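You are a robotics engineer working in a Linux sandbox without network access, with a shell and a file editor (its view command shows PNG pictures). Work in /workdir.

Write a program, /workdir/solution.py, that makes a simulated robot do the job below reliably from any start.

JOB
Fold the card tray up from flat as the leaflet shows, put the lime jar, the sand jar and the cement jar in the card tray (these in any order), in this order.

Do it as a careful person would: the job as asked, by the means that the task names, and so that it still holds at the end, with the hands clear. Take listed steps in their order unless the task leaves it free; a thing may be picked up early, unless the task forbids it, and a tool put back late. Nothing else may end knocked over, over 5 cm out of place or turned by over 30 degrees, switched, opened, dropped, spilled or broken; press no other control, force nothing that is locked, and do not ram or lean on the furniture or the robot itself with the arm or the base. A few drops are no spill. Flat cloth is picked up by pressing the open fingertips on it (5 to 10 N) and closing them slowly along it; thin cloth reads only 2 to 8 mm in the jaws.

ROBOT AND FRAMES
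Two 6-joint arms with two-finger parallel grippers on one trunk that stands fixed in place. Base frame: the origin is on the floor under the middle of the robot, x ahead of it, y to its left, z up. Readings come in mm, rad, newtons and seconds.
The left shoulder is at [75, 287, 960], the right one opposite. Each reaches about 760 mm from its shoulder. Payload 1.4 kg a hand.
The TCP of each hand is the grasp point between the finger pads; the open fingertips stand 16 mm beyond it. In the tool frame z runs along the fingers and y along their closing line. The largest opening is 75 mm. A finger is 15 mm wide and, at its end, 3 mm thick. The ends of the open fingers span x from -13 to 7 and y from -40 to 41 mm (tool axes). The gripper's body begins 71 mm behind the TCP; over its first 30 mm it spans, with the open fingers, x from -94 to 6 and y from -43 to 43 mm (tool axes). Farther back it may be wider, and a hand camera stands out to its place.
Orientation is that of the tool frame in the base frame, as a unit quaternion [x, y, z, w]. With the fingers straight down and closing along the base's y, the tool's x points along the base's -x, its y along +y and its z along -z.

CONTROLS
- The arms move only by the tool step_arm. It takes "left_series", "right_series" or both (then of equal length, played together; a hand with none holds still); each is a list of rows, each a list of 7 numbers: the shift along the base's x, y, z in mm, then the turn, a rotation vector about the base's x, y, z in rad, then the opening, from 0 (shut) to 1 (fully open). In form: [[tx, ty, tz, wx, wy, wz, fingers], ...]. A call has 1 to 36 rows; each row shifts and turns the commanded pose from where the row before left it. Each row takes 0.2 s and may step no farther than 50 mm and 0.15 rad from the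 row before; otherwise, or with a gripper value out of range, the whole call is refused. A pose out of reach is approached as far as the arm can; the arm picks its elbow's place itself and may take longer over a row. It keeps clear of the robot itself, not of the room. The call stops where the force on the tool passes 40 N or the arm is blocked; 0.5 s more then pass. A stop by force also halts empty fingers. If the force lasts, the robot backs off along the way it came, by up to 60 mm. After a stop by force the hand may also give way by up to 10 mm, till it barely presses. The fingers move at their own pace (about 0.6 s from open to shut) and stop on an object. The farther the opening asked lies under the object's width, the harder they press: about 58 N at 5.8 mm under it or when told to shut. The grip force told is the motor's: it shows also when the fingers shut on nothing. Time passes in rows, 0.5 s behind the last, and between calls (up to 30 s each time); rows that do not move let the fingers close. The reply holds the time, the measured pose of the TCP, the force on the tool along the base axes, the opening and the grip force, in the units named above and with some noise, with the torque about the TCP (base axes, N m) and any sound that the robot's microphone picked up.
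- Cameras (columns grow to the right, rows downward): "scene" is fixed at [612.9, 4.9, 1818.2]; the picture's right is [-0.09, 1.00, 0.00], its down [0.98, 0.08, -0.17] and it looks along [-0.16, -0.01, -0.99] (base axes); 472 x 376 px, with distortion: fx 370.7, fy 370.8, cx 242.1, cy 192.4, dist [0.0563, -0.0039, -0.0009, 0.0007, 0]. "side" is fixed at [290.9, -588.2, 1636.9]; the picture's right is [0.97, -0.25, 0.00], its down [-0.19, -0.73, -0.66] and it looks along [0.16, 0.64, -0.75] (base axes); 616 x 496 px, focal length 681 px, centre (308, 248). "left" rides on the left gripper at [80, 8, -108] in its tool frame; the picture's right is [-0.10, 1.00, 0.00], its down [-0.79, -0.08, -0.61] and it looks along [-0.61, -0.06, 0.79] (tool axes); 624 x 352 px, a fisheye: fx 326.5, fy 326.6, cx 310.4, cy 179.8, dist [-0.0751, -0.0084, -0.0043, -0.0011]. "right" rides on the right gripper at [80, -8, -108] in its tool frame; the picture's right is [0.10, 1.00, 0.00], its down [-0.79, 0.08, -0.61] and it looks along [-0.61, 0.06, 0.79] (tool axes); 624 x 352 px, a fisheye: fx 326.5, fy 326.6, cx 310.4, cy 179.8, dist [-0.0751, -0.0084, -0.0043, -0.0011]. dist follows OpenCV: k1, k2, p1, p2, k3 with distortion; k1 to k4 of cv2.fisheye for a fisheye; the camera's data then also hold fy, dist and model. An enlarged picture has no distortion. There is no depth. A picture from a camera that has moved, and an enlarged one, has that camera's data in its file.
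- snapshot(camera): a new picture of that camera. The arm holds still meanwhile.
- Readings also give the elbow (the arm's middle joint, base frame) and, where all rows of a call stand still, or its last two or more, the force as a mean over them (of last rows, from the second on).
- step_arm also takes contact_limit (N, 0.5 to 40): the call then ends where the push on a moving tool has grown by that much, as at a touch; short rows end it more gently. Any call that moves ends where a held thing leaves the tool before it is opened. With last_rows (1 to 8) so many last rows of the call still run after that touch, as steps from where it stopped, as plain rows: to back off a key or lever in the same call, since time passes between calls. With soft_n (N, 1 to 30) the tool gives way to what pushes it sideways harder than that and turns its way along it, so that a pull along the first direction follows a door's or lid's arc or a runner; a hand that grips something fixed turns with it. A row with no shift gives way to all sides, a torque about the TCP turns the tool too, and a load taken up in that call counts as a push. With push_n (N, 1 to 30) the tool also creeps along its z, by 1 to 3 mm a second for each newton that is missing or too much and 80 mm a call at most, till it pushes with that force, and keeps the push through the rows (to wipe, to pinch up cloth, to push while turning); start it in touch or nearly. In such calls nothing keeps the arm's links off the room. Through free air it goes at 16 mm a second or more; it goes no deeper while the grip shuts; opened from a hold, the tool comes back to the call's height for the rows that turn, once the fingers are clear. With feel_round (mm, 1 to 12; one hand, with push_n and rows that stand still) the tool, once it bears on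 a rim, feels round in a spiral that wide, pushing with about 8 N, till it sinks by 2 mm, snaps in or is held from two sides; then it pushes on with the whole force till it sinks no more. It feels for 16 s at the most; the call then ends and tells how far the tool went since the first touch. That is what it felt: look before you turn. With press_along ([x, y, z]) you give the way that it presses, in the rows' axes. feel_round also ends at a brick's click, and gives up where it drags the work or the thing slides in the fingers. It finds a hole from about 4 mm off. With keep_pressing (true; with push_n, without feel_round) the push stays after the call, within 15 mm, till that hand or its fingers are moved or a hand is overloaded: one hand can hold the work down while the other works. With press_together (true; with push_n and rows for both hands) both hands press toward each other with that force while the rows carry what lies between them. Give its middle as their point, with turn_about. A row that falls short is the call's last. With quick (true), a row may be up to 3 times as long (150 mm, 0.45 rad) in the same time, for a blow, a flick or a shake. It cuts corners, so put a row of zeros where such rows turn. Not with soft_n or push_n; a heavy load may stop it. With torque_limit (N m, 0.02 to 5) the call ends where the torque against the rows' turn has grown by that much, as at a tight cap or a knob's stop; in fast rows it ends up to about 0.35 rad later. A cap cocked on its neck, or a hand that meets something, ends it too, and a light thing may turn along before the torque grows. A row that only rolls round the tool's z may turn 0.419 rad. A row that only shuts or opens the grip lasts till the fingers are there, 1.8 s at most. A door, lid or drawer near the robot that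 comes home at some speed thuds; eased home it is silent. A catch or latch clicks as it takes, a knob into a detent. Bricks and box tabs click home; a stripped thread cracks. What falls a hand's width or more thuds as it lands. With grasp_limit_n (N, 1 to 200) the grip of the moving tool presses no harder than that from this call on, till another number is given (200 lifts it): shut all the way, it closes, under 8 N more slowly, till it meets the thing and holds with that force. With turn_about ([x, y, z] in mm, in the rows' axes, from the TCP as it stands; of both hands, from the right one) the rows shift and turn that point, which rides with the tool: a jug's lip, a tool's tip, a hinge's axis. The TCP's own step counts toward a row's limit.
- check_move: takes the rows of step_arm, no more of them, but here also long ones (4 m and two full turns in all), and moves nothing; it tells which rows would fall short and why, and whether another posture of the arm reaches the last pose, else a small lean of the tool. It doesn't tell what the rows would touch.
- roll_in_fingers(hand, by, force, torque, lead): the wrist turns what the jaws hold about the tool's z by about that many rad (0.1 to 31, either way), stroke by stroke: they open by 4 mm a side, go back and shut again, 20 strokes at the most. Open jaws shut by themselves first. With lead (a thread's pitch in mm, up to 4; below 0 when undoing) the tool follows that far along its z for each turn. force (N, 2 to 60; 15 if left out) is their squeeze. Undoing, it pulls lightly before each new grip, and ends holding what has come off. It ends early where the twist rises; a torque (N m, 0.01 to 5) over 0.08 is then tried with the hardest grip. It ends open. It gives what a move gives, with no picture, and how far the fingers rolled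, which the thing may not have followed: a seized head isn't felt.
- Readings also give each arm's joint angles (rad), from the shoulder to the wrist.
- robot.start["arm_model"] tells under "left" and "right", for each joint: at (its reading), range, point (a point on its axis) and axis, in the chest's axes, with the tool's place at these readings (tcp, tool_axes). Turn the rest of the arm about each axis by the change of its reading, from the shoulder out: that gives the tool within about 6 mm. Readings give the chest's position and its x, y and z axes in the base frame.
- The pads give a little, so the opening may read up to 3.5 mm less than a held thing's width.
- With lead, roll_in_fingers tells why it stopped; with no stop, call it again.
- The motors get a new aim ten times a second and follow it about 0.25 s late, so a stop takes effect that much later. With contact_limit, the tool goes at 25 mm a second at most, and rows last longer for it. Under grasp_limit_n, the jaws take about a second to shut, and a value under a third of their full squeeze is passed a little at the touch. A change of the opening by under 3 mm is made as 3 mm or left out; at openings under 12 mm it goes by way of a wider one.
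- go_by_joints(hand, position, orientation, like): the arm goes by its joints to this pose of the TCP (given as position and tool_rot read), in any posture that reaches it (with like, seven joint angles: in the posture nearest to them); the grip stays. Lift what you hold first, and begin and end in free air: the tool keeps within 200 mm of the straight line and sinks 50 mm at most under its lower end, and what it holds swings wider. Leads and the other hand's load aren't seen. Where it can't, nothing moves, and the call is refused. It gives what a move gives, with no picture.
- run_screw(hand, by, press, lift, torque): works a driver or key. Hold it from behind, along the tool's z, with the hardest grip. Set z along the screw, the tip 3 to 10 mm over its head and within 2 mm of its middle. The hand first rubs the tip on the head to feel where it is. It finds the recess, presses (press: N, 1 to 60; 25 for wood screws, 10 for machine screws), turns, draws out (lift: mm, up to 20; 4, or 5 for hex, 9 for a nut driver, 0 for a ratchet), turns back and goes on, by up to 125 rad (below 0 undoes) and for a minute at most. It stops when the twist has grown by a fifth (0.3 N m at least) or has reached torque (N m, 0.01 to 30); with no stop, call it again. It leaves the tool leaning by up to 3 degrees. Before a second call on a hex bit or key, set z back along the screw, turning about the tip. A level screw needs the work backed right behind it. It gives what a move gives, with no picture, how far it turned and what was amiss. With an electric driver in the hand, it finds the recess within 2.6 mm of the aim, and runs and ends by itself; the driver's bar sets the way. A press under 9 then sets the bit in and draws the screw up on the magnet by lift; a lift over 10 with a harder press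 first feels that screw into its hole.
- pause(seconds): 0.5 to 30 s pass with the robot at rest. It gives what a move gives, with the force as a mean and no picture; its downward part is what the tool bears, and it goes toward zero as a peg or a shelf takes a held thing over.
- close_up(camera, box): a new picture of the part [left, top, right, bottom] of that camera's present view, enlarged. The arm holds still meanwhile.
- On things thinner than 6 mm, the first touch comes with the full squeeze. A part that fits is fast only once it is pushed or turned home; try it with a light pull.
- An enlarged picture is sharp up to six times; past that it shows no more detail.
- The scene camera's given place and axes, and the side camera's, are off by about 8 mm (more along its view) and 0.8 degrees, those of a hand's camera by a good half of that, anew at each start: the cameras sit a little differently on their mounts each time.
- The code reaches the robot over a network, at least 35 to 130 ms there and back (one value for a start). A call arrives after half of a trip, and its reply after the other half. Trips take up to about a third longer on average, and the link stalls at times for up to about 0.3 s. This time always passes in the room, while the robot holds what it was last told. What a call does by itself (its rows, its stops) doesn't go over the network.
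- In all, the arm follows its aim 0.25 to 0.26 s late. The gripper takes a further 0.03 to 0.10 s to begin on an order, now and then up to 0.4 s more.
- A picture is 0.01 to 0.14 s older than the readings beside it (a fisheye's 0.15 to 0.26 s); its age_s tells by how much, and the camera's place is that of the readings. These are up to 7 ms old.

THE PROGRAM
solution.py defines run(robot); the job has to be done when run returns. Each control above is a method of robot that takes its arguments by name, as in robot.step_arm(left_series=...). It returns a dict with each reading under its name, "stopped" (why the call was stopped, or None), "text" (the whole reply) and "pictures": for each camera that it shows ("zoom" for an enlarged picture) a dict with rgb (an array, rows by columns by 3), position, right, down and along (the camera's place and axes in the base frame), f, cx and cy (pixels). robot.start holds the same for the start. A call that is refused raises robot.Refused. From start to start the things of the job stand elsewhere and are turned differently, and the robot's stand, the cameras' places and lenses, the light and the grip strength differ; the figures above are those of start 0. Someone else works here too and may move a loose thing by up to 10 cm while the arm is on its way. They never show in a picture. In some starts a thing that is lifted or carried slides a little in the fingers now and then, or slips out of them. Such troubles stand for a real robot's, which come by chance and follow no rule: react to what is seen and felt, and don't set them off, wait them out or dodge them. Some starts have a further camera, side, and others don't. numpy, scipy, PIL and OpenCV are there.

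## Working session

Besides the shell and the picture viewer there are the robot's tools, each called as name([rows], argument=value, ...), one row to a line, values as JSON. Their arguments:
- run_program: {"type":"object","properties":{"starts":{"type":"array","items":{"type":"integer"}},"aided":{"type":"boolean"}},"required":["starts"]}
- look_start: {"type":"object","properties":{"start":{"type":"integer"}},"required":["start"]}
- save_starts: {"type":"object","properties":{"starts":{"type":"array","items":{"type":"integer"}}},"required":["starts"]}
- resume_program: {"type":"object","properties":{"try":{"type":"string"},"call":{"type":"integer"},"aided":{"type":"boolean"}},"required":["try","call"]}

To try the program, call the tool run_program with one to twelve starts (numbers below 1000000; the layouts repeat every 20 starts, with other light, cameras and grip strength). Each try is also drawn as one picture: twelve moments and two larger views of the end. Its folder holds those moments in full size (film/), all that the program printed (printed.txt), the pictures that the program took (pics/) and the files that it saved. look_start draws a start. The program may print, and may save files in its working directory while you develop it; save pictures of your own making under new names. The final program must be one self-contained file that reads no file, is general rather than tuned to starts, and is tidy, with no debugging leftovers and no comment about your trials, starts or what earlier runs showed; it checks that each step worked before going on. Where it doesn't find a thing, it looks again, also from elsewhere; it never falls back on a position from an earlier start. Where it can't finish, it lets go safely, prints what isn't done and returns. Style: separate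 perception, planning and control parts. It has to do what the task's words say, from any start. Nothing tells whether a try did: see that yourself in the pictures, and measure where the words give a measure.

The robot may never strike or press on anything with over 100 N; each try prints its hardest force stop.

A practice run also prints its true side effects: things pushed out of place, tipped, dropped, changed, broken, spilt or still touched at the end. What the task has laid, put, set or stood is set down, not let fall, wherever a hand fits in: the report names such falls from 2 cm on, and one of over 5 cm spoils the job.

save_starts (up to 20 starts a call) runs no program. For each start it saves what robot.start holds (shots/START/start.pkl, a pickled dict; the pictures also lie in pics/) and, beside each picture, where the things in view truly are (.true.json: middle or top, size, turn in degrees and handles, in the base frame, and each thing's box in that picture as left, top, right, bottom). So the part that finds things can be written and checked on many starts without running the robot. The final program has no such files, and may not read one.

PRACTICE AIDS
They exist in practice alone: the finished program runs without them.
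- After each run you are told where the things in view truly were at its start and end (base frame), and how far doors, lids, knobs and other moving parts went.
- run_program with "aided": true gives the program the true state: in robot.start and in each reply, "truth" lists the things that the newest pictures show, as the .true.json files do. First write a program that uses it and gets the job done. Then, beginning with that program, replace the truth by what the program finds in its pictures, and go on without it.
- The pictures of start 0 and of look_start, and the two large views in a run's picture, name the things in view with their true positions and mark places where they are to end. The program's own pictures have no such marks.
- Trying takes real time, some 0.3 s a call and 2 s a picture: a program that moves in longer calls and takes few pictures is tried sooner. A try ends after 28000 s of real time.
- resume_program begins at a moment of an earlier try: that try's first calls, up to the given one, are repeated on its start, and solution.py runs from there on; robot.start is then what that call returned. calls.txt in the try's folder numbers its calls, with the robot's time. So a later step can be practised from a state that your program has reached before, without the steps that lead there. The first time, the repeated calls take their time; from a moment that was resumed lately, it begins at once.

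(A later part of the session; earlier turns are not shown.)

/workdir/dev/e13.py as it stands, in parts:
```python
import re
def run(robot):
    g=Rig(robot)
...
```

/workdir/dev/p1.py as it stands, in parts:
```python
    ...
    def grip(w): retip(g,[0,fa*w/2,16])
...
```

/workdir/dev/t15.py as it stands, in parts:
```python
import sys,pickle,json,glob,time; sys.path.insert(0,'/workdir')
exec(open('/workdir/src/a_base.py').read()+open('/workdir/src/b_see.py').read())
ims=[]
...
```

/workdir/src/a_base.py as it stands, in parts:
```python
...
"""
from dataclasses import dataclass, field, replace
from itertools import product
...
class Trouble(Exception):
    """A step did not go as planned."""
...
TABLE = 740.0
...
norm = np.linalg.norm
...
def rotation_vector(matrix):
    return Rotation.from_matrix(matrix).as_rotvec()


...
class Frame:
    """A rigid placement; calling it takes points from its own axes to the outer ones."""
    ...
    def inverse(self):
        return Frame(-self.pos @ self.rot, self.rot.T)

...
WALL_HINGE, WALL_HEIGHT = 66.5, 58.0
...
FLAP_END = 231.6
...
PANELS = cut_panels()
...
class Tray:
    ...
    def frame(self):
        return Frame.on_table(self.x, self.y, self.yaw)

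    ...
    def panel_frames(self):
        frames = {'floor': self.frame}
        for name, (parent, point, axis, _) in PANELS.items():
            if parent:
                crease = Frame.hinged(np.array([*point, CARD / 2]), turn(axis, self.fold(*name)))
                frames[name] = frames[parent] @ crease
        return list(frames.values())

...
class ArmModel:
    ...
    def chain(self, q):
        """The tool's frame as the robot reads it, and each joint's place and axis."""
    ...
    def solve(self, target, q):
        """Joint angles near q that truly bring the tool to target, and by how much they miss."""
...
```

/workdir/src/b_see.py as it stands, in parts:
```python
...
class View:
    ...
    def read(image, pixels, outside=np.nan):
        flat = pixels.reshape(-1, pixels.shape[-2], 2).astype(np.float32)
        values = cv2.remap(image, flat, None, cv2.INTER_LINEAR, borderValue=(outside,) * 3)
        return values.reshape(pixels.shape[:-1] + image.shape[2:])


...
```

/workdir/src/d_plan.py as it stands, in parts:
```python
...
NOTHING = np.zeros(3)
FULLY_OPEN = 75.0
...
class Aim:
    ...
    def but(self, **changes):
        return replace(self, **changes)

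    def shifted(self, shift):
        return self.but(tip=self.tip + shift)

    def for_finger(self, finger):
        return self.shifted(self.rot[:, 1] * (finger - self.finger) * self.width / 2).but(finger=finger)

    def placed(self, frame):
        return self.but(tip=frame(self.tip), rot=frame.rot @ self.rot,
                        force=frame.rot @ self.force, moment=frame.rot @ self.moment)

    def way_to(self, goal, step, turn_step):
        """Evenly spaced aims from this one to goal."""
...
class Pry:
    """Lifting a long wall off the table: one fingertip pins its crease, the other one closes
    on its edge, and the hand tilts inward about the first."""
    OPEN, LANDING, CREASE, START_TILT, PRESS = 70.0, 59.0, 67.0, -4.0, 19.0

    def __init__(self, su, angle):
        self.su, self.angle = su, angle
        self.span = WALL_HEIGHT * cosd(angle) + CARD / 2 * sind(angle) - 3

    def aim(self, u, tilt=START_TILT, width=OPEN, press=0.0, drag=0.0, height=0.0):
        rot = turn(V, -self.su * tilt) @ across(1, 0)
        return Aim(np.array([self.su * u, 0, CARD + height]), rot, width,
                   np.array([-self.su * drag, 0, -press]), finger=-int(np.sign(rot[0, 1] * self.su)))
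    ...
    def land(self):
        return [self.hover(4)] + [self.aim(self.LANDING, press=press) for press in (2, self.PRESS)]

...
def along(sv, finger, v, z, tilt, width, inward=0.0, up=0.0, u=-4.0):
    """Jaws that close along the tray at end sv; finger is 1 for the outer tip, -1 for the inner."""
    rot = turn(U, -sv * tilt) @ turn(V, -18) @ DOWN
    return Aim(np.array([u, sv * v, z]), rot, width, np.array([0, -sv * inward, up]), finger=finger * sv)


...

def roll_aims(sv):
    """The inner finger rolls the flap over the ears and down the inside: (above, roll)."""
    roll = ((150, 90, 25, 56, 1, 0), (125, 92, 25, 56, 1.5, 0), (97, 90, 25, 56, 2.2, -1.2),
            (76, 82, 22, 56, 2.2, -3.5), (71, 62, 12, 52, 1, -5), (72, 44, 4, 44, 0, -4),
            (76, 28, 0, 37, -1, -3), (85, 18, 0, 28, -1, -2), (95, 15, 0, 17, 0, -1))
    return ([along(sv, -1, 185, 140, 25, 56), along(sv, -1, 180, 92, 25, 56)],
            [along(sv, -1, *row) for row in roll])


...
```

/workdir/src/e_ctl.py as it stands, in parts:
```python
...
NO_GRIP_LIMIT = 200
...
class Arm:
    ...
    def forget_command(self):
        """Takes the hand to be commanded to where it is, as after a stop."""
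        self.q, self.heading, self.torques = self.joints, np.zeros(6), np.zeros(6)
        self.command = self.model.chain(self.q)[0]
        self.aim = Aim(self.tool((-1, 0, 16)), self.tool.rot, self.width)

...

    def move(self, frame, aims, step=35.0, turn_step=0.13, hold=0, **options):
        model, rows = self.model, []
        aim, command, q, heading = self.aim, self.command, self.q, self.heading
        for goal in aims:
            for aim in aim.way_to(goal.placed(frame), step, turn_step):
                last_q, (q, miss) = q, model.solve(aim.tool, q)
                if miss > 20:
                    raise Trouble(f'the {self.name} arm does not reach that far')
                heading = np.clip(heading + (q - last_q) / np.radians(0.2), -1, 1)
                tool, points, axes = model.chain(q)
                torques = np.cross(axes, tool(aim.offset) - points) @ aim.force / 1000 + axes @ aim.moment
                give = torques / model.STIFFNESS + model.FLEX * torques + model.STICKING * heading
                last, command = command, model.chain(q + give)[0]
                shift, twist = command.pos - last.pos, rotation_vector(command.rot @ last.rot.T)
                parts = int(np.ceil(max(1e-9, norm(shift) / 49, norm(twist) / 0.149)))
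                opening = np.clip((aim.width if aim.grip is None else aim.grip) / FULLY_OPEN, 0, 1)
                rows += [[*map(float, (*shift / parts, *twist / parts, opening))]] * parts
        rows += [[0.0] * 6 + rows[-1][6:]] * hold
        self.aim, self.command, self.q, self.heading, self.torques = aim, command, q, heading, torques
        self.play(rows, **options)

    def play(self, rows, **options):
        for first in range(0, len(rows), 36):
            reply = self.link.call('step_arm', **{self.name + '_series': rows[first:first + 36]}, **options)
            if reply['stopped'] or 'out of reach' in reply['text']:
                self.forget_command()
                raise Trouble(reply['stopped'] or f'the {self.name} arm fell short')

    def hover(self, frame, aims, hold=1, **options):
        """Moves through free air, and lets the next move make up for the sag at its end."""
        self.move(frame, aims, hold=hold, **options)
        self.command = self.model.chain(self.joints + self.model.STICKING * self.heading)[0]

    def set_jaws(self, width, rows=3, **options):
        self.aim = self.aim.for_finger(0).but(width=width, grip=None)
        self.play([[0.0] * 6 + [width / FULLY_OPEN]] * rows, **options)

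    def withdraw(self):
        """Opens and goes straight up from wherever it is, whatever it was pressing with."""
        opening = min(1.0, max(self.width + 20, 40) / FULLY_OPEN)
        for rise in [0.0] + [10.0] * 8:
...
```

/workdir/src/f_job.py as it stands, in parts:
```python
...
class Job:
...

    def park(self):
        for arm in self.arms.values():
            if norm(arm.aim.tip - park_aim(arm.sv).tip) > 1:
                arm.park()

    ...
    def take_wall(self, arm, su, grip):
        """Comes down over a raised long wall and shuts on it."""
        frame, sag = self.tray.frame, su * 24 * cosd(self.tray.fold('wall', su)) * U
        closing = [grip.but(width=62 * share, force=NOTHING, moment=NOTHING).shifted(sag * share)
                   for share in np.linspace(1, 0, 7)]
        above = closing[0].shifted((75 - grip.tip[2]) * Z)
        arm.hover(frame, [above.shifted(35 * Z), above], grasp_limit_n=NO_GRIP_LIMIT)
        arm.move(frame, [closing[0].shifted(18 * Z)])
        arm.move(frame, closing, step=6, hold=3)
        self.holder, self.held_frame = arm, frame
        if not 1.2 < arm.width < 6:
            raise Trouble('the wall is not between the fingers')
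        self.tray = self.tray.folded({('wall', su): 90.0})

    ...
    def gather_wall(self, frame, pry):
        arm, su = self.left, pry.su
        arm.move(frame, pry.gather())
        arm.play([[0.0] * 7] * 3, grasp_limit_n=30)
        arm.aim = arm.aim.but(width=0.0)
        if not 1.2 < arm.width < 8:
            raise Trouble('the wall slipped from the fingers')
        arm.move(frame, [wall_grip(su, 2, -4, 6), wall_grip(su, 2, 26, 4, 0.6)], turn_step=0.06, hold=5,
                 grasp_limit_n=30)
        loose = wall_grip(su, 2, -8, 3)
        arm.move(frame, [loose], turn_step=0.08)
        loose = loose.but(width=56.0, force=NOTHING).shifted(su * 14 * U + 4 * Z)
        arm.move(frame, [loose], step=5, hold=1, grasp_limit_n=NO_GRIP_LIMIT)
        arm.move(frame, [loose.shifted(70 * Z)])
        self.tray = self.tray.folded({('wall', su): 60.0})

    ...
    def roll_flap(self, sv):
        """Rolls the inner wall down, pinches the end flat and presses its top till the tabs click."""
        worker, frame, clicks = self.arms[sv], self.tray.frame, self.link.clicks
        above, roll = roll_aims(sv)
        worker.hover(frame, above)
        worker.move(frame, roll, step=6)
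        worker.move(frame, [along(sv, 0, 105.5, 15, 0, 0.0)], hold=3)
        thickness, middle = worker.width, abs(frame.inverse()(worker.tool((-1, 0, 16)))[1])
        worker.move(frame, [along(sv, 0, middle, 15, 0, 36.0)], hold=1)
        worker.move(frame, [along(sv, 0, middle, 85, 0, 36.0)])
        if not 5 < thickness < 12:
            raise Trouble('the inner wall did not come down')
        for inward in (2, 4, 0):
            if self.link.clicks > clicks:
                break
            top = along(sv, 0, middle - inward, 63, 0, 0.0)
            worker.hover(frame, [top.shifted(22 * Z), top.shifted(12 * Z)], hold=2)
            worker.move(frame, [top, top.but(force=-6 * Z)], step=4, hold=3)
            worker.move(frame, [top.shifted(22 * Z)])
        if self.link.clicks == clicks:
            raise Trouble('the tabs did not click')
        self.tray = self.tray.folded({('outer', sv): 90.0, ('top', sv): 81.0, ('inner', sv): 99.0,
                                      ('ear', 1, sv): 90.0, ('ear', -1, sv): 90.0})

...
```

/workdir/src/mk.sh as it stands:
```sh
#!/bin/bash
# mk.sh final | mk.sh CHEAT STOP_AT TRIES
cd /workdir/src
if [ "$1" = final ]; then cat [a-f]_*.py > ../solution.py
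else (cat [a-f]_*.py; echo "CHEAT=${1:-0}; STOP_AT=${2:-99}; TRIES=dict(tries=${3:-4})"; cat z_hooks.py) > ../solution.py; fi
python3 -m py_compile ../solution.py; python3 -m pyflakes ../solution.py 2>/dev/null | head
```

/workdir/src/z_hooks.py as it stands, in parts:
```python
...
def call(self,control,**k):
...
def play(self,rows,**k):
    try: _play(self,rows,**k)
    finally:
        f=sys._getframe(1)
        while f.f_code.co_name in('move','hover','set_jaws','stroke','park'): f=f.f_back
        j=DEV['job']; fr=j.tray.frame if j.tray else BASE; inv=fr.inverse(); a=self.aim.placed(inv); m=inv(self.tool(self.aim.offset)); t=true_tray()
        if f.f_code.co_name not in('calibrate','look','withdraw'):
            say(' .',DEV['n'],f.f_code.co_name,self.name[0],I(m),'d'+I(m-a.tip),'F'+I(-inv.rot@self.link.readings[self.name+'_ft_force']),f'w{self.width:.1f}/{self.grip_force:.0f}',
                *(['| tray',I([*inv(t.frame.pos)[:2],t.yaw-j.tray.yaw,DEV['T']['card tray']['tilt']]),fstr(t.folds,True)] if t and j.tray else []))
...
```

```bash
cd /workdir; sed -n '/survey the/,$p' runs/060_start8/out.txt | cut -c1-200
```

```text
== 56 survey the table t 75.8
 . 57 survey l [-92,295,245] d[0,1,0] F[-1,0,1] w75.0/0 | tray [0,0,0,0] 
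 . 58 survey r [-96,-596,245] d[-1,0,0] F[1,0,1] w75.0/0 | tray [0,0,0,0] 
L 59 [363,176,0]  | err [ 0.4 -0.2 -0. ] 
spots [400,176] [350,187] [390,60] {'lime': '[323,-147]', 'sand': '[406,-146]', 'cement': '[488,-145]'}
== 61 fold up the back wall t 78.7
L 63 [363,176,0]  | err [ 0.1  0.4 -0.3] 
 . 64 raise_wall l [58,0,16] d[-1,0,-1] F[-1,-1,0] w72.0/0 | tray [0,0,0,0] 
 . 65 raise_wall l [62,-2,6] d[3,-2,3] F[2,1,-21] w71.3/0 | tray [0,0,0,0] 
 . 66 pry_wall l [77,-2,5] d[10,-2,2] F[1,-1,-16] w53.6/7 | tray [1,0,0,0] 
 . 67 pry_wall l [71,-4,7] d[4,-4,4] F[-2,1,-15] w51.1/0 | tray [1,0,0,0] 
 . 68 pry_wall l [71,0,7] d[4,0,4] F[2,-2,-5] w69.4/0 | tray [1,0,0,0] 
 . 69 pry_wall l [70,2,4] d[3,2,1] F[5,-2,-2] w69.6/0 | tray [1,0,0,0] 
 . 70 pry_wall l [72,3,13] d[2,3,1] F[2,-1,0] w69.6/0 | tray [1,0,0,0] 
L 72 [364,174,0]  | err [ 0.7 -1.6 -0.4] 
 . 73 raise_wall l [59,1,18] d[0,1,1] F[0,0,0] w69.6/0 | tray [-1,2,0,0] 
 . 74 raise_wall l [61,-1,6] d[2,-1,3] F[4,-1,-21] w69.1/0 | tray [-1,2,0,0] 
 . 75 pry_wall l [76,-1,5] d[9,-1,2] F[-1,0,-18] w53.7/8 | tray [1,2,0,0] 
 . 76 pry_wall l [71,-2,7] d[4,-2,4] F[-3,1,-17] w53.6/8 | tray [1,2,0,0] B=32
 . 77 pry_wall l [69,0,7] d[2,0,4] F[3,-1,-7] w69.8/0 | tray [-1,2,0,0] B=12
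 . 78 pry_wall l [69,1,5] d[2,1,2] F[3,-1,-4] w70.0/0 | tray [-1,2,0,0] B=12
 . 79 pry_wall l [70,0,12] d[1,0,0] F[6,-3,-1] w70.1/0 | tray [-1,2,0,0] B=12
L 81 [364,176,0] B=11 | err [ 0.8 -0.3 -0.5] B=12
 . 82 raise_wall l [57,-1,17] d[-2,-1,0] F[0,1,-1] w70.1/0 | tray [-1,0,0,0] B=12
 . 83 raise_wall l [60,-2,6] d[1,-2,3] F[4,-1,-21] w69.5/0 | tray [-1,0,0,0] B=12
 . 84 pry_wall l [76,-2,5] d[9,-2,2] F[-3,1,-18] w54.9/14 | tray [0,0,0,0] B=12
 . 86 pry_wall l [72,-3,10] d[5,-3,7] F[0,1,-16] w52.8/10 | tray [0,0,0,0] B=54
 . 87 pry_wall l [71,-1,8] d[4,-1,5] F[2,-1,-6] w70.0/0 | tray [0,0,0,0] B=26
 . 88 pry_wall l [71,0,5] d[4,0,2] F[4,-2,-2] w70.3/0 | tray [1,0,0,0] B=24
 . 89 pry_wall l [72,1,12] d[1,1,0] F[1,0,1] w70.3/0 | tray [1,0,0,0] B=24
L 91 [367,173,0] B=25 | err [ 1.9 -3.4 -0.6] B=24
 . 92 raise_wall l [57,-1,16] d[-2,-1,-1] F[1,1,0] w70.3/0 | tray [-2,3,1,0] B=24
 . 93 raise_wall l [61,-2,6] d[2,-2,3] F[2,1,-21] w69.7/0 | tray [-2,3,1,0] B=24
 . 94 pry_wall l [74,-2,5] d[7,-2,2] F[-2,1,-18] w50.5/13 | tray [-1,3,1,0] B=24
 . 96 pry_wall l [70,-3,10] d[3,-3,7] F[2,1,-18] w47.7/11 | tray [-1,3,1,0] B=68
 . 97 pry_wall l [68,0,9] d[1,0,6] F[4,1,-10] w70.1/0 | tray [0,3,1,0] B=36
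 . 98 pry_wall l [68,1,5] d[1,1,2] F[6,-1,-2] w70.4/0 | tray [0,3,1,0] B=35
 . 99 pry_wall l [69,1,13] d[1,1,1] F[4,-1,0] w70.5/0 | tray [0,3,1,0] B=35
L 101 [367,175,0] B=34 | err [-0.5 -1.  -0.4] B=35
 . 102 raise_wall l [59,0,18] d[0,0,1] F[0,0,0] w70.5/0 | tray [0,1,0,0] B=35
 . 103 raise_wall l [59,-1,6] d[0,-1,3] F[3,1,-23] w69.8/0 | tray [0,1,0,0] B=35
 . 104 gather_wall l [72,-2,4] d[10,-2,1] F[-3,1,-18] w54.3/0 | tray [2,1,0,0] B=35
 . 105 gather_wall l [49,-1,7] d[-13,-1,4] F[1,1,-20] w2.4/30 | tray [5,1,0,0] B=81
 . 106 gather_wall l [71,-3,9] d[5,-3,6] F[-3,1,-12] w2.8/32 | tray [2,2,-1,1] B=111
 . 107 gather_wall l [70,1,5] d[3,1,1] F[4,-3,-4] w2.3/31 | tray [2,2,-1,0] B=82
 . 108 gather_wall l [77,-1,6] d[-4,-1,-1] F[3,0,-1] w56.1/0 | tray [-5,2,-1,0] B=59
 . 109 gather_wall l [82,-1,77] d[2,-1,-1] F[1,0,1] w56.1/0 | tray [-5,2,-1,0] B=59
L 111 [363,177,0] B=60 | err [0.7 0.  0.3] B=59
 . 112 take_wall l [79,1,75] d[0,1,0] F[-2,0,0] w62.3/0 | tray [-1,0,0,0] B=59
 . 113 take_wall l [78,0,43] d[-1,0,-1] F[-2,1,-1] w62.3/0 | tray [-1,0,0,0] B=59
 . 114 take_wall l [69,0,29] d[3,0,4] F[-2,0,-1] w2.8/12 | tray [1,1,0,0] B=90
 . 115 carry l [68,0,30] d[2,0,3] F[-2,1,-1] w2.8/13 | tray [0,1,0,0] B=89
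 . 116 carry l [61,2,29] d[-6,2,3] F[4,-1,-2] w2.8/12 | tray [-9,0,-1,0] B=87
 . 118 fold_wall l [48,-2,20] d[3,-2,8] F[-1,1,-11] w2.3/50 | tray [0,1,0,0] B=154 rbe=-46 lbe=-46
 . 119 fold_wall l [69,1,27] d[2,1,1] F[6,-2,-2] w2.1/50 | tray [3,0,-1,0] B=91 rbe=-20 lbe=-20
 . 120 release l [69,2,27] d[3,2,2] F[-5,3,0] w2.1/50 | tray [2,0,-1,0] B=90 rbe=-20 lbe=-20
 . 121 release l [68,-1,26] d[1,-1,1] F[0,0,0] w50.0/0 | tray [2,0,-1,0] B=86 rbe=-20 lbe=-20
 . 122 release l [66,0,125] d[-1,0,0] F[1,1,2] w50.0/0 | tray [2,0,-1,0] B=86 rbe=-20 lbe=-20
L 124 [404,176,0] B=87 rbe=-19 lbe=-19 | err [ 2.2 -0.3  0.5] B=86 rbe=-20 lbe=-20
== 124 fold up the front wall t 206.5
L 126 [403,178,0] B=87 rbe=-21 lbe=-20 | err [1.8 1.7 0.5] B=86 rbe=-20 lbe=-20
 . 127 raise_wall l [-60,0,16] d[-1,0,-1] F[0,1,-1] w69.0/0 | tray [-2,-2,0,0] B=86 rbe=-20 lbe=-20
 . 128 raise_wall l [-62,-3,5] d[-3,-3,2] F[-3,2,-24] w68.4/0 | tray [-2,-2,0,0] B=86 rbe=-20 lbe=-20
 . 129 pry_wall l [-70,-1,5] d[-3,-1,2] F[-1,1,-20] w61.6/13 | tray [-4,-1,0,0] B=86 rbe=-20 lbe=-20
 . 130 pry_wall l [-67,1,6] d[0,1,3] F[3,1,-16] w51.9/0 | tray [-2,-2,0,0] F=9 B=86 rbe=-20 lbe=-20
 . 131 pry_wall l [-68,0,6] d[-1,0,3] F[0,-1,-5] w69.5/0 | tray [-2,-2,0,0] F=9 B=86 rbe=-20 lbe=-20
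 . 132 pry_wall l [-67,0,7] d[0,0,4] F[2,-1,-6] w69.6/0 | tray [-2,-2,0,0] F=9 B=86 rbe=-20 lbe=-20
 . 133 pry_wall l [-68,2,12] d[-1,2,0] F[-3,1,2] w69.7/0 | tray [-3,-1,0,0] F=9 B=86 rbe=-20 lbe=-20
L 135 [402,181,0] F=9 B=87 rbe=-21 lbe=-20 | err [2.  3.6 0.6] F=9 B=86 rbe=-20 lbe=-20
 . 136 raise_wall l [-59,0,16] d[0,0,-1] F[0,1,-2] w69.7/0 | tray [-2,-4,-1,0] F=9 B=86 rbe=-20 lbe=-20
 . 137 raise_wall l [-60,-3,6] d[-1,-3,3] F[-5,2,-24] w69.1/0 | tray [-2,-4,-1,0] F=9 B=86 rbe=-20 lbe=-20
 . 138 pry_wall l [-71,-2,5] d[-4,-2,2] F[-2,2,-21] w59.8/12 | tray [-3,-4,-1,0] F=9 B=86 rbe=-20 lbe=-20
 . 140 pry_wall l [-69,0,7] d[-2,0,4] F[3,-1,-14] w53.4/11 | tray [-2,-4,-1,0] F=50 B=86 rbe=-20 lbe=-20
 . 141 pry_wall l [-69,-1,6] d[-2,-1,3] F[-3,-1,-5] w69.5/0 | tray [-2,-4,-1,0] F=24 B=86 rbe=-20 lbe=-20
 . 142 pry_wall l [-67,-1,7] d[0,-1,4] F[-4,2,-4] w69.7/0 | tray [-2,-4,-1,0] F=23 B=86 rbe=-20 lbe=-20
 . 143 pry_wall l [-71,2,11] d[-4,2,-1] F[-1,1,2] w69.8/0 | tray [-2,-4,-1,0] F=23 B=86 rbe=-20 lbe=-20
L 145 [402,179,0] F=23 B=87 rbe=-21 lbe=-20 | err [1.4 1.7 0.6] F=23 B=86 rbe=-20 lbe=-20
 . 146 raise_wall l [-60,0,17] d[-1,0,0] F[-1,0,-1] w69.8/0 | tray [-1,-2,-1,0] F=23 B=86 rbe=-20 lbe=-20
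 . 147 raise_wall l [-61,-3,6] d[-2,-3,3] F[-3,1,-24] w69.1/0 | tray [-1,-2,-1,0] F=23 B=86 rbe=-20 lbe=-20
  ! STOP 148 stopped in row 3 (left hand): the force on the tool passed its limit at 40 N (the readings are from after the 
 . 148 pry_wall l [-95,0,5] d[0,0,0] F[-2,0,-3] w63.5/0 | tray [-4,-2,-1,0] F=23 B=86 rbe=-20 lbe=-20
## 148 raising a wall: stopped in row 3 (left hand): the force on the tool passed its limit at 40 N (the readings are from after the stop); the commanded pose is now the measure
L 154 [401,178,0] F=22 B=87 rbe=-22 lbe=-20 | err [1.6 0.5 0.3] F=23 B=86 rbe=-20 lbe=-20
 . 155 raise_wall l [-59,0,17] d[0,0,0] F[-1,2,0] w69.5/0 | tray [-2,0,0,0] F=23 B=86 rbe=-20 lbe=-20
 . 156 raise_wall l [-62,-3,5] d[-3,-3,2] F[-2,0,-24] w68.9/0 | tray [-2,0,0,0] F=23 B=86 rbe=-20 lbe=-20
  ! STOP 157 stopped in row 3 (left hand): the force on the tool passed its limit at 40 N (the readings are from after the 
 . 157 pry_wall l [-94,0,5] d[0,0,0] F[0,1,-1] w61.6/0 | tray [-3,0,0,0] F=23 B=86 rbe=-20 lbe=-20
## 157 raising a wall: stopped in row 3 (left hand): the force on the tool passed its limit at 40 N (the readings are from after the stop); the commanded pose is now the measure
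L 163 [401,177,0] F=22 B=86 rbe=-22 lbe=-20 | err [ 2.3 -0.1  0.2] F=23 B=86 rbe=-20 lbe=-20
 . 164 raise_wall l [-59,-1,16] d[0,-1,-1] F[0,0,-1] w69.6/0 | tray [-2,0,0,0] F=23 B=86 rbe=-20 lbe=-20
 . 165 raise_wall l [-61,-2,6] d[-2,-2,3] F[-5,2,-22] w69.0/0 | tray [-2,0,0,0] F=23 B=86 rbe=-20 lbe=-20
 . 166 pry_wall l [-69,-1,6] d[-2,-1,3] F[0,3,-22] w56.2/13 | tray [-4,0,0,0] F=24 B=86 rbe=-20 lbe=-20
 . 168 pry_wall l [-68,1,7] d[-1,1,4] F[3,0,-14] w48.7/12 | tray [-2,0,0,0] F=66 B=86 rbe=-20 lbe=-20
 . 169 pry_wall l [-68,0,7] d[-1,0,4] F[-4,0,-6] w69.2/0 | tray [-2,0,0,0] F=34 B=86 rbe=-20 lbe=-20
 . 170 pry_wall l [-67,0,7] d[0,0,4] F[-2,1,-6] w69.4/0 | tray [-2,0,0,0] F=34 B=86 rbe=-20 lbe=-20
 . 171 pry_wall l [-69,3,11] d[-2,3,-1] F[1,-2,0] w69.5/0 | tray [-3,0,0,0] F=34 B=86 rbe=-20 lbe=-20
L 173 [400,179,0] F=33 B=86 rbe=-22 lbe=-20 | err [2.6 2.  0.4] F=34 B=86 rbe=-20 lbe=-20
 . 174 raise_wall l [-59,1,17] d[0,1,0] F[0,1,-1] w69.5/0 | tray [-3,-2,0,0] F=34 B=86 rbe=-20 lbe=-20
 . 175 raise_wall l [-62,0,6] d[-3,0,3] F[-1,0,-25] w69.1/0 | tray [-3,-2,0,0] F=34 B=86 rbe=-20 lbe=-20
  ! STOP 176 stopped in row 4 (left hand): the force on the tool passed its limit at 40 N (the readings are from after the 
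 . 176 gather_wall l [-94,3,5] d[0,0,0] F[-1,1,0] w54.2/0 | tray [-6,-1,0,0] F=34 B=85 rbe=-20 lbe=-20
## 176 raising a wall: stopped in row 4 (left hand): the force on the tool passed its limit at 40 N (the readings are from after the stop); the commanded pose is now the measure
L 182 [397,178,0] F=33 B=86 rbe=-21 lbe=-20 | err [ 2.1 -0.3  0.4] F=34 B=85 rbe=-20 lbe=-20
 . 183 raise_wall l [-59,0,17] d[0,0,0] F[0,-1,-1] w70.3/0 | tray [-2,0,0,0] F=34 B=85 rbe=-20 lbe=-20
 . 184 raise_wall l [-62,-2,6] d[-3,-2,3] F[-6,3,-23] w69.6/0 | tray [-2,0,0,0] F=34 B=85 rbe=-20 lbe=-20
  ! STOP 185 stopped in row 4 (left hand): the force on the tool passed its limit at 40 N (the readings are from after the 
 . 185 gather_wall l [-94,2,5] d[0,0,0] F[2,1,-5] w54.3/0 | tray [-7,0,0,0] F=34 B=85 rbe=-20 lbe=-20
## 185 raising a wall: stopped in row 4 (left hand): the force on the tool passed its limit at 40 N (the readings are from after the stop); the commanded pose is now the measure
L 191 [393,178,-1] F=33 B=86 rbe=-21 lbe=-20 | err [1.3 0.2 0.2] F=34 B=85 rbe=-20 lbe=-20
 . 192 raise_wall l [-60,0,17] d[-1,0,0] F[0,-1,-1] w70.3/0 | tray [-1,0,0,0] F=34 B=85 rbe=-20 lbe=-20
 . 193 raise_wall l [-64,-1,5] d[-5,-1,2] F[-3,1,-25] w69.7/0 | tray [-1,0,0,0] F=34 B=85 rbe=-20 lbe=-20
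 . 194 gather_wall l [-65,-1,6] d[-3,-1,3] F[2,4,-23] w54.5/0 | tray [-5,0,0,0] F=34 B=85 rbe=-20 lbe=-20
 . 195 gather_wall l [-49,-2,8] d[13,-2,5] F[-2,0,-19] w2.4/32 | tray [-8,-1,0,0] F=82 B=85 rbe=-20 lbe=-20
 . 196 gather_wall l [-70,0,14] d[-4,0,11] F[6,-1,-13] w2.8/30 | tray [-6,-1,1,4] F=109 B=85 rbe=-20 lbe=-20
 . 197 gather_wall l [-70,-1,7] d[-3,-1,4] F[0,1,-7] w2.4/28 | tray [-6,-1,1,0] F=83 B=85 rbe=-20 lbe=-20
 . 198 gather_wall l [-80,0,8] d[1,0,1] F[-1,0,1] w55.5/0 | tray [-5,-1,0,0] F=59 B=85 rbe=-20 lbe=-20
 . 199 gather_wall l [-80,0,77] d[1,0,0] F[0,-1,1] w55.5/0 | tray [-5,-1,0,0] F=59 B=85 rbe=-20 lbe=-20
L 201 [388,178,0] F=59 B=86 rbe=-21 lbe=-20 | err [0.6 0.5 0.4] F=59 B=85 rbe=-20 lbe=-20
 . 202 take_wall l [-79,0,75] d[0,0,0] F[0,0,-1] w61.6/0 | tray [-1,0,0,0] F=59 B=85 rbe=-20 lbe=-20
 . 203 take_wall l [-79,1,43] d[0,1,-1] F[3,-1,-1] w61.6/0 | tray [-1,0,0,0] F=59 B=85 rbe=-20 lbe=-20
 . 204 take_wall l [-61,-1,28] d[5,-1,3] F[2,1,-1] w2.8/8 | tray [4,-2,1,0] F=89 B=85 rbe=-20 lbe=-20
 . 205 carry l [-61,-2,29] d[5,-2,3] F[0,0,0] w2.8/8 | tray [4,-2,1,0] F=89 B=85 rbe=-20 lbe=-20
 . 206 carry l [-64,0,28] d[2,0,2] F[1,-1,-2] w2.8/8 | tray [2,-1,0,0] F=89 B=85 rbe=-20 lbe=-20
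 . 207 fold_wall l [-50,-2,18] d[0,-2,-1] F[4,-1,-11] w2.8/8 | tray [1,-2,0,0] F=132 B=85 rbe=-20 lbe=-20
 . 208 fold_wall l [-69,1,25] d[-2,1,-1] F[-2,2,1] w2.8/8 | tray [-5,2,0,0] F=91 B=85 rbe=-20 lbe=-20
 . 209 release l [-67,2,25] d[-1,2,-1] F[-1,0,-1] w2.8/8 | tray [-2,2,0,0] F=90 B=85 rbe=-20 lbe=-20
 . 210 release l [-67,1,26] d[0,1,0] F[-1,0,0] w50.3/0 | tray [-2,2,0,0] F=74 B=85 rbe=-20 lbe=-20
 . 211 release l [-67,2,126] d[0,2,0] F[-1,1,1] w50.3/0 | tray [-2,2,0,0] F=74 B=85 rbe=-20 lbe=-20
L 213 [399,178,1] F=74 B=86 rbe=-19 lbe=-20 | err [ 1.  -0.3  0.4] F=74 B=85 rbe=-20 lbe=-20
== 213 make up the right end t 359.3
L 215 [400,177,1] F=74 B=86 rbe=-19 lbe=-19 | err [ 1.2 -0.8  0.5] F=74 B=85 rbe=-20 lbe=-20
 . 216 take_wall l [-73,81,76] d[0,1,1] F[0,-1,-1] w61.7/0 | tray [-1,1,0,0] F=74 B=85 rbe=-20 lbe=-20
 . 217 take_wall l [-72,80,27] d[1,0,0] F[0,1,-2] w61.7/0 | tray [-1,1,0,0] F=74 B=85 rbe=-20 lbe=-20
 . 218 take_wall l [-64,80,8] d[2,0,-1] F[1,-1,-1] w2.8/7 | tray [1,1,1,0] F=90 B=85 rbe=-20 lbe=-20
 . 219 carry l [-65,79,9] d[2,-1,-1] F[1,0,2] w2.8/7 | tray [2,1,1,0] F=89 B=85 rbe=-20 lbe=-20
 . 220 carry l [-61,79,9] d[5,-1,0] F[-1,1,-4] w2.8/7 | tray [3,1,0,0] F=89 B=85 rbe=-20 lbe=-20
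 . 221 make_end l [-61,79,9] d[6,-1,0] F[-2,1,-8] w2.9/7 | tray [3,1,0,0] F=83 B=85 rbe=-20 lbe=-20
L 223 [352,190,0] F=82 B=85 rbe=-20 lbe=-19 | err [-0.5  2.1 -0.2] F=83 B=85? rbe=-20 lbe=-20
 . 224 fold_ear r [108,-158,70] d[0,0,0] F[0,-1,0] w0.0/36 | tray [1,-2,0,0] F=83 B=85 rbe=-20 lbe=-20
 . 226 fold_ear r [49,-82,34] d[5,-2,2] F[2,1,-1] w0.0/37 | tray [2,-1,0,0] F=82 B=80 rbe=144 lbe=-20?
 . 227 fold_ear r [33,-126,90] d[1,0,0] F[1,1,1] w0.0/37 | tray [2,-1,0,0] F=82 B=80 rbe=79 lbe=-20?
L 229 [352,190,1] F=82 B=80 rbe=76 lbe=-19 | err [-1.4  1.4  0.3] F=82 B=80? rbe=79 lbe=-20
 . 230 fold_ear r [-109,-158,70] d[0,1,0] F[-1,1,-1] w0.0/39 | tray [1,-1,0,0] F=82 B=80 rbe=79? lbe=-20
 . 232 fold_ear r [-45,-78,34] d[1,3,2] F[-1,-1,-1] w0.0/39 | tray [-1,-2,0,0] F=83 B=80 rfe=147 rbe=79 lbe=-20?
 . 233 fold_ear r [-35,-124,90] d[-1,2,0] F[-3,-3,1] w0.0/38 | tray [-1,-2,0,0] F=83 B=80? rfe=81 rbe=79 lbe=-20
L 235 [353,191,0] F=82 B=79 rfe=75 rbe=79 lbe=-19 | err [ 1.7  2.9 -0.5] F=83 B=80? rfe=81 rbe=79 lbe=-20
 . 236 raise_flap l [-69,77,42] d[2,1,-1] F[0,0,2] w2.8/7 | tray [-5,-2,1,14] F=71 B=80? rfe=81 rbe=79 lbe=-20
 . 237 raise_flap r [-27,-244,26] d[-2,0,-2] F[1,-1,0] w75.0/0 | tray [-5,-2,1,14] F=70 B=80? rfe=81 rbe=79 lbe=-20?
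 . 238 raise_flap r [-26,-224,11] d[-1,-9,-3] F[-1,0,2] w75.0/0 | tray [-5,0,0,14] F=70 B=80? rfe=81 rbe=79 lbe=-18
 . 239 raise_flap l [-69,78,8] d[2,2,-1] F[-1,1,-14] w2.8/7 | tray [-5,-1,1,0] F=84 B=80? rfe=81 rbe=79 ro=7 rt=3 ri=3 lbe=-16
 . 240 raise_flap r [-15,-167,83] d[0,0,1] F[0,3,-1] w75.0/0 | tray [-3,1,2,0] F=83 B=80? rfe=81 rbe=79 ro=49 rt=9 ri=8 lbe=-16
 . 241 raise_flap r [-7,-78,81] d[1,0,1] F[0,3,-3] w49.8/0 | tray [-2,2,2,0] F=83 B=79 rfe=106 rbe=100 ro=92 rt=47 ri=12 lbe=-16?
 . 242 raise_flap r [-6,-189,150] d[2,1,0] F[1,1,1] w75.0/0 | tray [-2,2,2,0] F=83 B=79 rfe=81 rbe=100? ro=48 rt=22 lbe=-16
L 244 [349,196,1] F=83 B=80 rfe=83 rbe=83 ro=47 rt=14 ri=11 lbe=-20 | err [-2.   3.3  0.2] F=83 B=79 rfe=81? rbe=79 ro=48 rt=22 lbe=-16
 . 245 make_end l [-62,75,8] d[2,2,-1] F[1,1,-12] w3.1/8 | tray [2,-3,0,0] F=88 B=79 rfe=81? rbe=79 ro=47 rt=22 lbe=-16
 . 246 make_end r [100,-92,78] d[0,0,0] F[-2,-4,0] w0.0/37 | tray [1,-3,0,0] F=88 B=79 rfe=85 rbe=79 ro=47 rt=22 lbe=-16?
 . 247 make_end r [75,-93,41] d[0,-1,-1] F[-3,-1,-1] w0.0/37 | tray [1,-4,0,0] F=89 B=91 rfe=86 rbe=88 ro=45 rt=22 lbe=-16?
 . 248 make_end r [80,-91,130] d[0,1,0] F[0,0,1] w0.0/37 | tray [0,-4,0,0] F=89 B=86 rfe=86? rbe=83 ro=45 rt=22 lbe=-16
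 . 249 roll_flap r [-5,-180,97] d[-1,0,5] F[0,2,-3] w55.5/0 | tray [0,-4,0,0] F=89 B=86? rfe=84 rbe=80 ro=35 rt=35 ri=6 lbe=-16
  ! STOP 250 stopped in row 36 (right hand): the held thing left the tool; the commanded pose is now the measured one
 . 250 roll_flap r [-1,-104,17] d[0,0,0] F[0,0,1] w17.4/2 | tray [1,-2,0,0] F=89 B=86 rfe=90 rbe=90 ro=89 rt=75 ri=96 lbe=-16?
## 250 make up the right end: stopped in row 36 (right hand): the held thing left the tool; the commanded pose is now the measured one
FAILED make up the right end
```

```bash
cd /workdir; python3 - <<'E'
s=open('src/e_ctl.py').read()
a=s.index("    def move(self"); b=s.index("    def park(self")
s=s[:a]+'''    def move(self, frame, aims, step=35.0, turn_step=0.13, hold=0, **options):
        model, plan = self.model, []
        aim, q, heading = self.aim, self.q, self.heading
        for goal in aims:
            for aim in aim.way_to(goal.placed(frame), step, turn_step):
                last_q, (q, miss) = q, model.solve(aim.tool, q)
                if miss > 20:
                    raise Trouble(f'the {self.name} arm does not reach that far')
                heading = np.clip(heading + (q - last_q) / np.radians(0.2), -1, 1)
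                tool, points, axes = model.chain(q)
                torques = np.cross(axes, tool(aim.offset) - points) @ aim.force / 1000 + axes @ aim.moment
                give = torques / model.STIFFNESS + model.FLEX * torques + model.STICKING * heading
                plan.append((model.chain(q + give)[0], aim.width if aim.grip is None else aim.grip))
        self.aim, self.q, self.heading, self.torques = aim, q, heading, torques
        self.play(plan + plan[-1:] * hold, **options)

    def play(self, plan, carrying=False, **options):
        """Sends (command, opening) pairs. Card that glides out of the jaws ends a call like a
        dropped thing; unless something is being carried, the move goes on from there."""
        while plan:
            rows, reached = [], []
            for number, (command, opening) in enumerate(plan):
                shift = command.pos - self.command.pos
                twist = rotation_vector(command.rot @ self.command.rot.T)
                parts = int(np.ceil(max(1e-9, norm(shift) / 49, norm(twist) / 0.149)))
                if len(rows) + parts > 36:
                    break
                row = [*shift / parts, *twist / parts, np.clip(opening / FULLY_OPEN, 0, 1)]
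                rows += [[float(value) for value in row]] * parts
                reached += [number + 1] * parts
                self.command = command
            reply = self.link.call('step_arm', **{self.name + '_series': rows}, **options)
            glided = re.search(r'row (\\d+).*left the tool', reply['stopped'] or '')
            if glided and not carrying:
                self.command, reached = self.model.chain(self.joints)[0], reached[:int(glided[1])]
            elif reply['stopped'] or 'out of reach' in reply['text']:
                self.forget_command()
                raise Trouble(reply['stopped'] or f'the {self.name} arm fell short')
            plan = plan[reached[-1]:]

    def hover(self, frame, aims, hold=1, **options):
        """Moves through free air, and lets the next move make up for the sag at its end."""
        self.move(frame, aims, hold=hold, **options)
        self.command = self.model.chain(self.joints + self.model.STICKING * self.heading)[0]

    def set_jaws(self, width, rows=3, **options):
        self.aim = self.aim.for_finger(0).but(width=width, grip=None)
        self.play([(self.command, width)] * rows, **options)

    def withdraw(self):
        """Opens and goes straight up from wherever it is, whatever it was pressing with."""
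        opening = max(self.width + 20, 40)
        for rise in [0.0] + [10.0] * 8:
            if rise and self.tool((0, 0, 16))[2] > TABLE + 100:
                break
            try:
                self.play([(Frame(rise * k * Z) @ self.command, opening) for k in range(1, 5)],
                          grasp_limit_n=NO_GRIP_LIMIT)
            except Trouble:
                continue
        self.forget_command()

'''+s[b:]
open('src/e_ctl.py','w').write(s)
s=open('src/a_base.py').read().replace("from dataclasses import","import re\nfrom dataclasses import"); open('src/a_base.py','w').write(s)

s=open('src/f_job.py').read()
s=s.replace("""        arm.play([[0.0] * 7] * 3, grasp_limit_n=30)
        arm.aim = arm.aim.but(width=0.0)
""","""        arm.set_jaws(0, grasp_limit_n=30)
""")
s=s.replace("""        closing = [grip.but(width=62 * share, force=NOTHING, moment=NOTHING).shifted(sag * share)
                   for share in np.linspace(1, 0, 7)]""","""        closing = [grip.but(width=62 * share, force=NOTHING, moment=NOTHING).shifted(sag * share)
                   for share in (1, 0.85, 0.7, 0.55, 0.4, 0.25, 0.25, 0)]""")
s=s.replace("above, roll = roll_aims(sv)","above, roll = roll_aims(sv, self.tray)")
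open('src/f_job.py','w').write(s)

s=open('src/d_plan.py').read()
s=s.replace("""def roll_aims(sv):""","def roll_aims(sv, tray):")
s=s.replace("""    return ([along(sv, -1, 185, 140, 25, 56), along(sv, -1, 180, 92, 25, 56)],
            [along(sv, -1, *row) for row in roll])""","""    _, v, z = tray.frame.inverse()(tray.panel_frames()[list(PANELS).index(('inner', sv))]((0, sv * FLAP_END, 0)))
    behind = max(abs(v), 160) + 18
    return ([along(sv, -1, behind + 5, 140, 25, 56), along(sv, -1, behind, np.clip(z - 8, 72, 92), 25, 56)],
            [along(sv, -1, *row) for row in roll])""")
s=s.replace("""    OPEN, LANDING, CREASE, START_TILT, PRESS = 70.0, 59.0, 67.0, -4.0, 19.0
""","""    OPEN, LANDING, CREASE, START_TILT = 70.0, 59.0, 67.0, -4.0
""")
s=s.replace("""        self.span = WALL_HEIGHT""","""        self.press = np.interp(angle, (5, 30), (19, 14)) - 2 * (su < 0)
        self.span = WALL_HEIGHT""").replace("self.PRESS","self.press")
open('src/d_plan.py','w').write(s)
s=open('src/z_hooks.py').read()
s=s.replace("if f.f_code.co_name not in('calibrate','look','withdraw')","if f.f_code.co_name not in('calibrate','look','withdraw','find_blank','survey')")
open('src/z_hooks.py','w').write(s)
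E
bash src/mk.sh 1 99 1
```

```text
(no output)
```

resume_program(try="060_start8", call=213, aided=true)

```text
start 8: the program ran to its end; ended at 484 s after 56 calls; force stops 4, the hardest at 40 N; side effects: none; picture: runs/061_start8/film.png
truly, at the start (base frame, mm): card tray middle [365.0, 180.0, 741.0], turned -90.0 degrees; lime jar middle [323.0, -140.0, 777.0], turned -90.0 degrees; card tray inside top [369.0, 180.0, 743.0], turned -90.0 degrees; sand jar middle [405.0, -140.0, 777.0], turned -90.0 degrees; cement jar middle [487.0, -140.0, 777.0], turned -90.0 degrees; jar tray middle [405.0, -140.0, 745.0], turned -90.0 degrees; card tray front wall middle [269.0, 180.0, 741.0], turned to 0.0 degrees (shut 90.0, open 0.0); card tray right inner wall middle [365.0, -22.0, 741.0], turned to 0.0 degrees (shut 90.0, open 0.0); card tray right front ear middle [271.0, 45.0, 741.0], turned to 0.0 degrees (shut 90.0, open 0.0); card tray right wall top middle [365.0, 10.0, 741.0], turned to 0.0 degrees (shut 90.0, open 0.0); card tray right outer wall middle [365.0, 42.0, 741.0], turned to 0.0 degrees (shut 90.0, open 0.0); card tray back wall middle [461.0, 180.0, 741.0], turned to 0.0 degrees (shut 90.0, open 0.0); card tray left front ear middle [271.0, 315.0, 741.0], turned to 0.0 degrees (shut 90.0, open 0.0); card tray left outer wall middle [365.0, 318.0, 741.0], turned to 0.0 degrees (shut 90.0, open 0.0); card tray right back ear middle [459.0, 45.0, 741.0], turned to 0.0 degrees (shut 90.0, open 0.0); card tray left wall top middle [365.0, 350.0, 741.0], turned to 0.0 degrees (shut 90.0, open 0.0)
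truly, at the end (base frame, mm): card tray middle [343.0, 197.0, 741.0], turned -88.0 degrees; lime jar middle [323.0, -140.0, 777.0], turned -90.0 degrees; card tray inside top [347.0, 197.0, 743.0], turned -88.0 degrees; sand jar middle [405.0, -140.0, 777.0], turned -90.0 degrees; cement jar middle [487.0, -140.0, 777.0], turned -90.0 degrees; card tray right inner wall middle [348.0, 78.0, 802.0], turned to 57.7 degrees (shut 90.0, open 0.0); card tray right wall top middle [349.0, 51.0, 788.0], turned to 52.7 degrees (shut 90.0, open 0.0); card tray left front ear middle [263.0, 328.0, 768.0], turned to -0.0 degrees (shut 90.0, open 0.0); card tray right front ear middle [302.0, 86.0, 776.0], turned to 82.2 degrees (shut 90.0, open 0.0); card tray right back ear middle [386.0, 90.0, 771.0], turned to 83.4 degrees (shut 90.0, open 0.0); card tray right outer wall middle [348.0, 69.0, 763.0], turned to 48.0 degrees (shut 90.0, open 0.0); card tray front wall middle [268.0, 194.0, 770.0], turned to 73.8 degrees (shut 90.0, open 0.0); card tray left outer wall middle [337.0, 334.0, 742.0], turned to 0.1 degrees (shut 90.0, open 0.0); card tray back wall middle [411.0, 200.0, 771.0], turned to 86.0 degrees (shut 90.0, open 0.0); card tray left wall top middle [336.0, 367.0, 742.0], turned to -0.1 degrees (shut 90.0, open 0.0); card tray left inner wall middle [335.0, 398.0, 742.0], turned to -0.1 degrees (shut 90.0, open 0.0)
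truly, parts that move: card tray front wall turns from 90 (shut) to 0 (open) degrees: 0 at the start, 0 to 132.5 on the way, 73.8 at the end; card tray right inner wall turns from 90 (shut) to 0 (open) degrees: 0 at the start, -0.1 to 111 on the way, 57.7 at the end; card tray right front ear turns from 90 (shut) to 0 (open) degrees: 0 at the start, 0 to 149 on the way, 82.2 at the end; card tray right wall top turns from 90 (shut) to 0 (open) degrees: 0 at the start, -0.1 to 97.6 on the way, 52.7 at the end; card tray right outer wall turns from 90 (shut) to 0 (open) degrees: 0 at the start, 0 to 92 on the way, 48 at the end; card tray back wall turns from 90 (shut) to 0 (open) degrees: 0 at the start, 0 to 153.5 on the way, 86 at the end; card tray left front ear turns from 90 (shut) to 0 (open) degrees: 0 at the start, 0 to 0.1 on the way, -0 at the end; card tray left outer wall turns from 90 (shut) to 0 (open) degrees: 0 at the start, 0 to 0.7 on the way, 0.1 at the end
```

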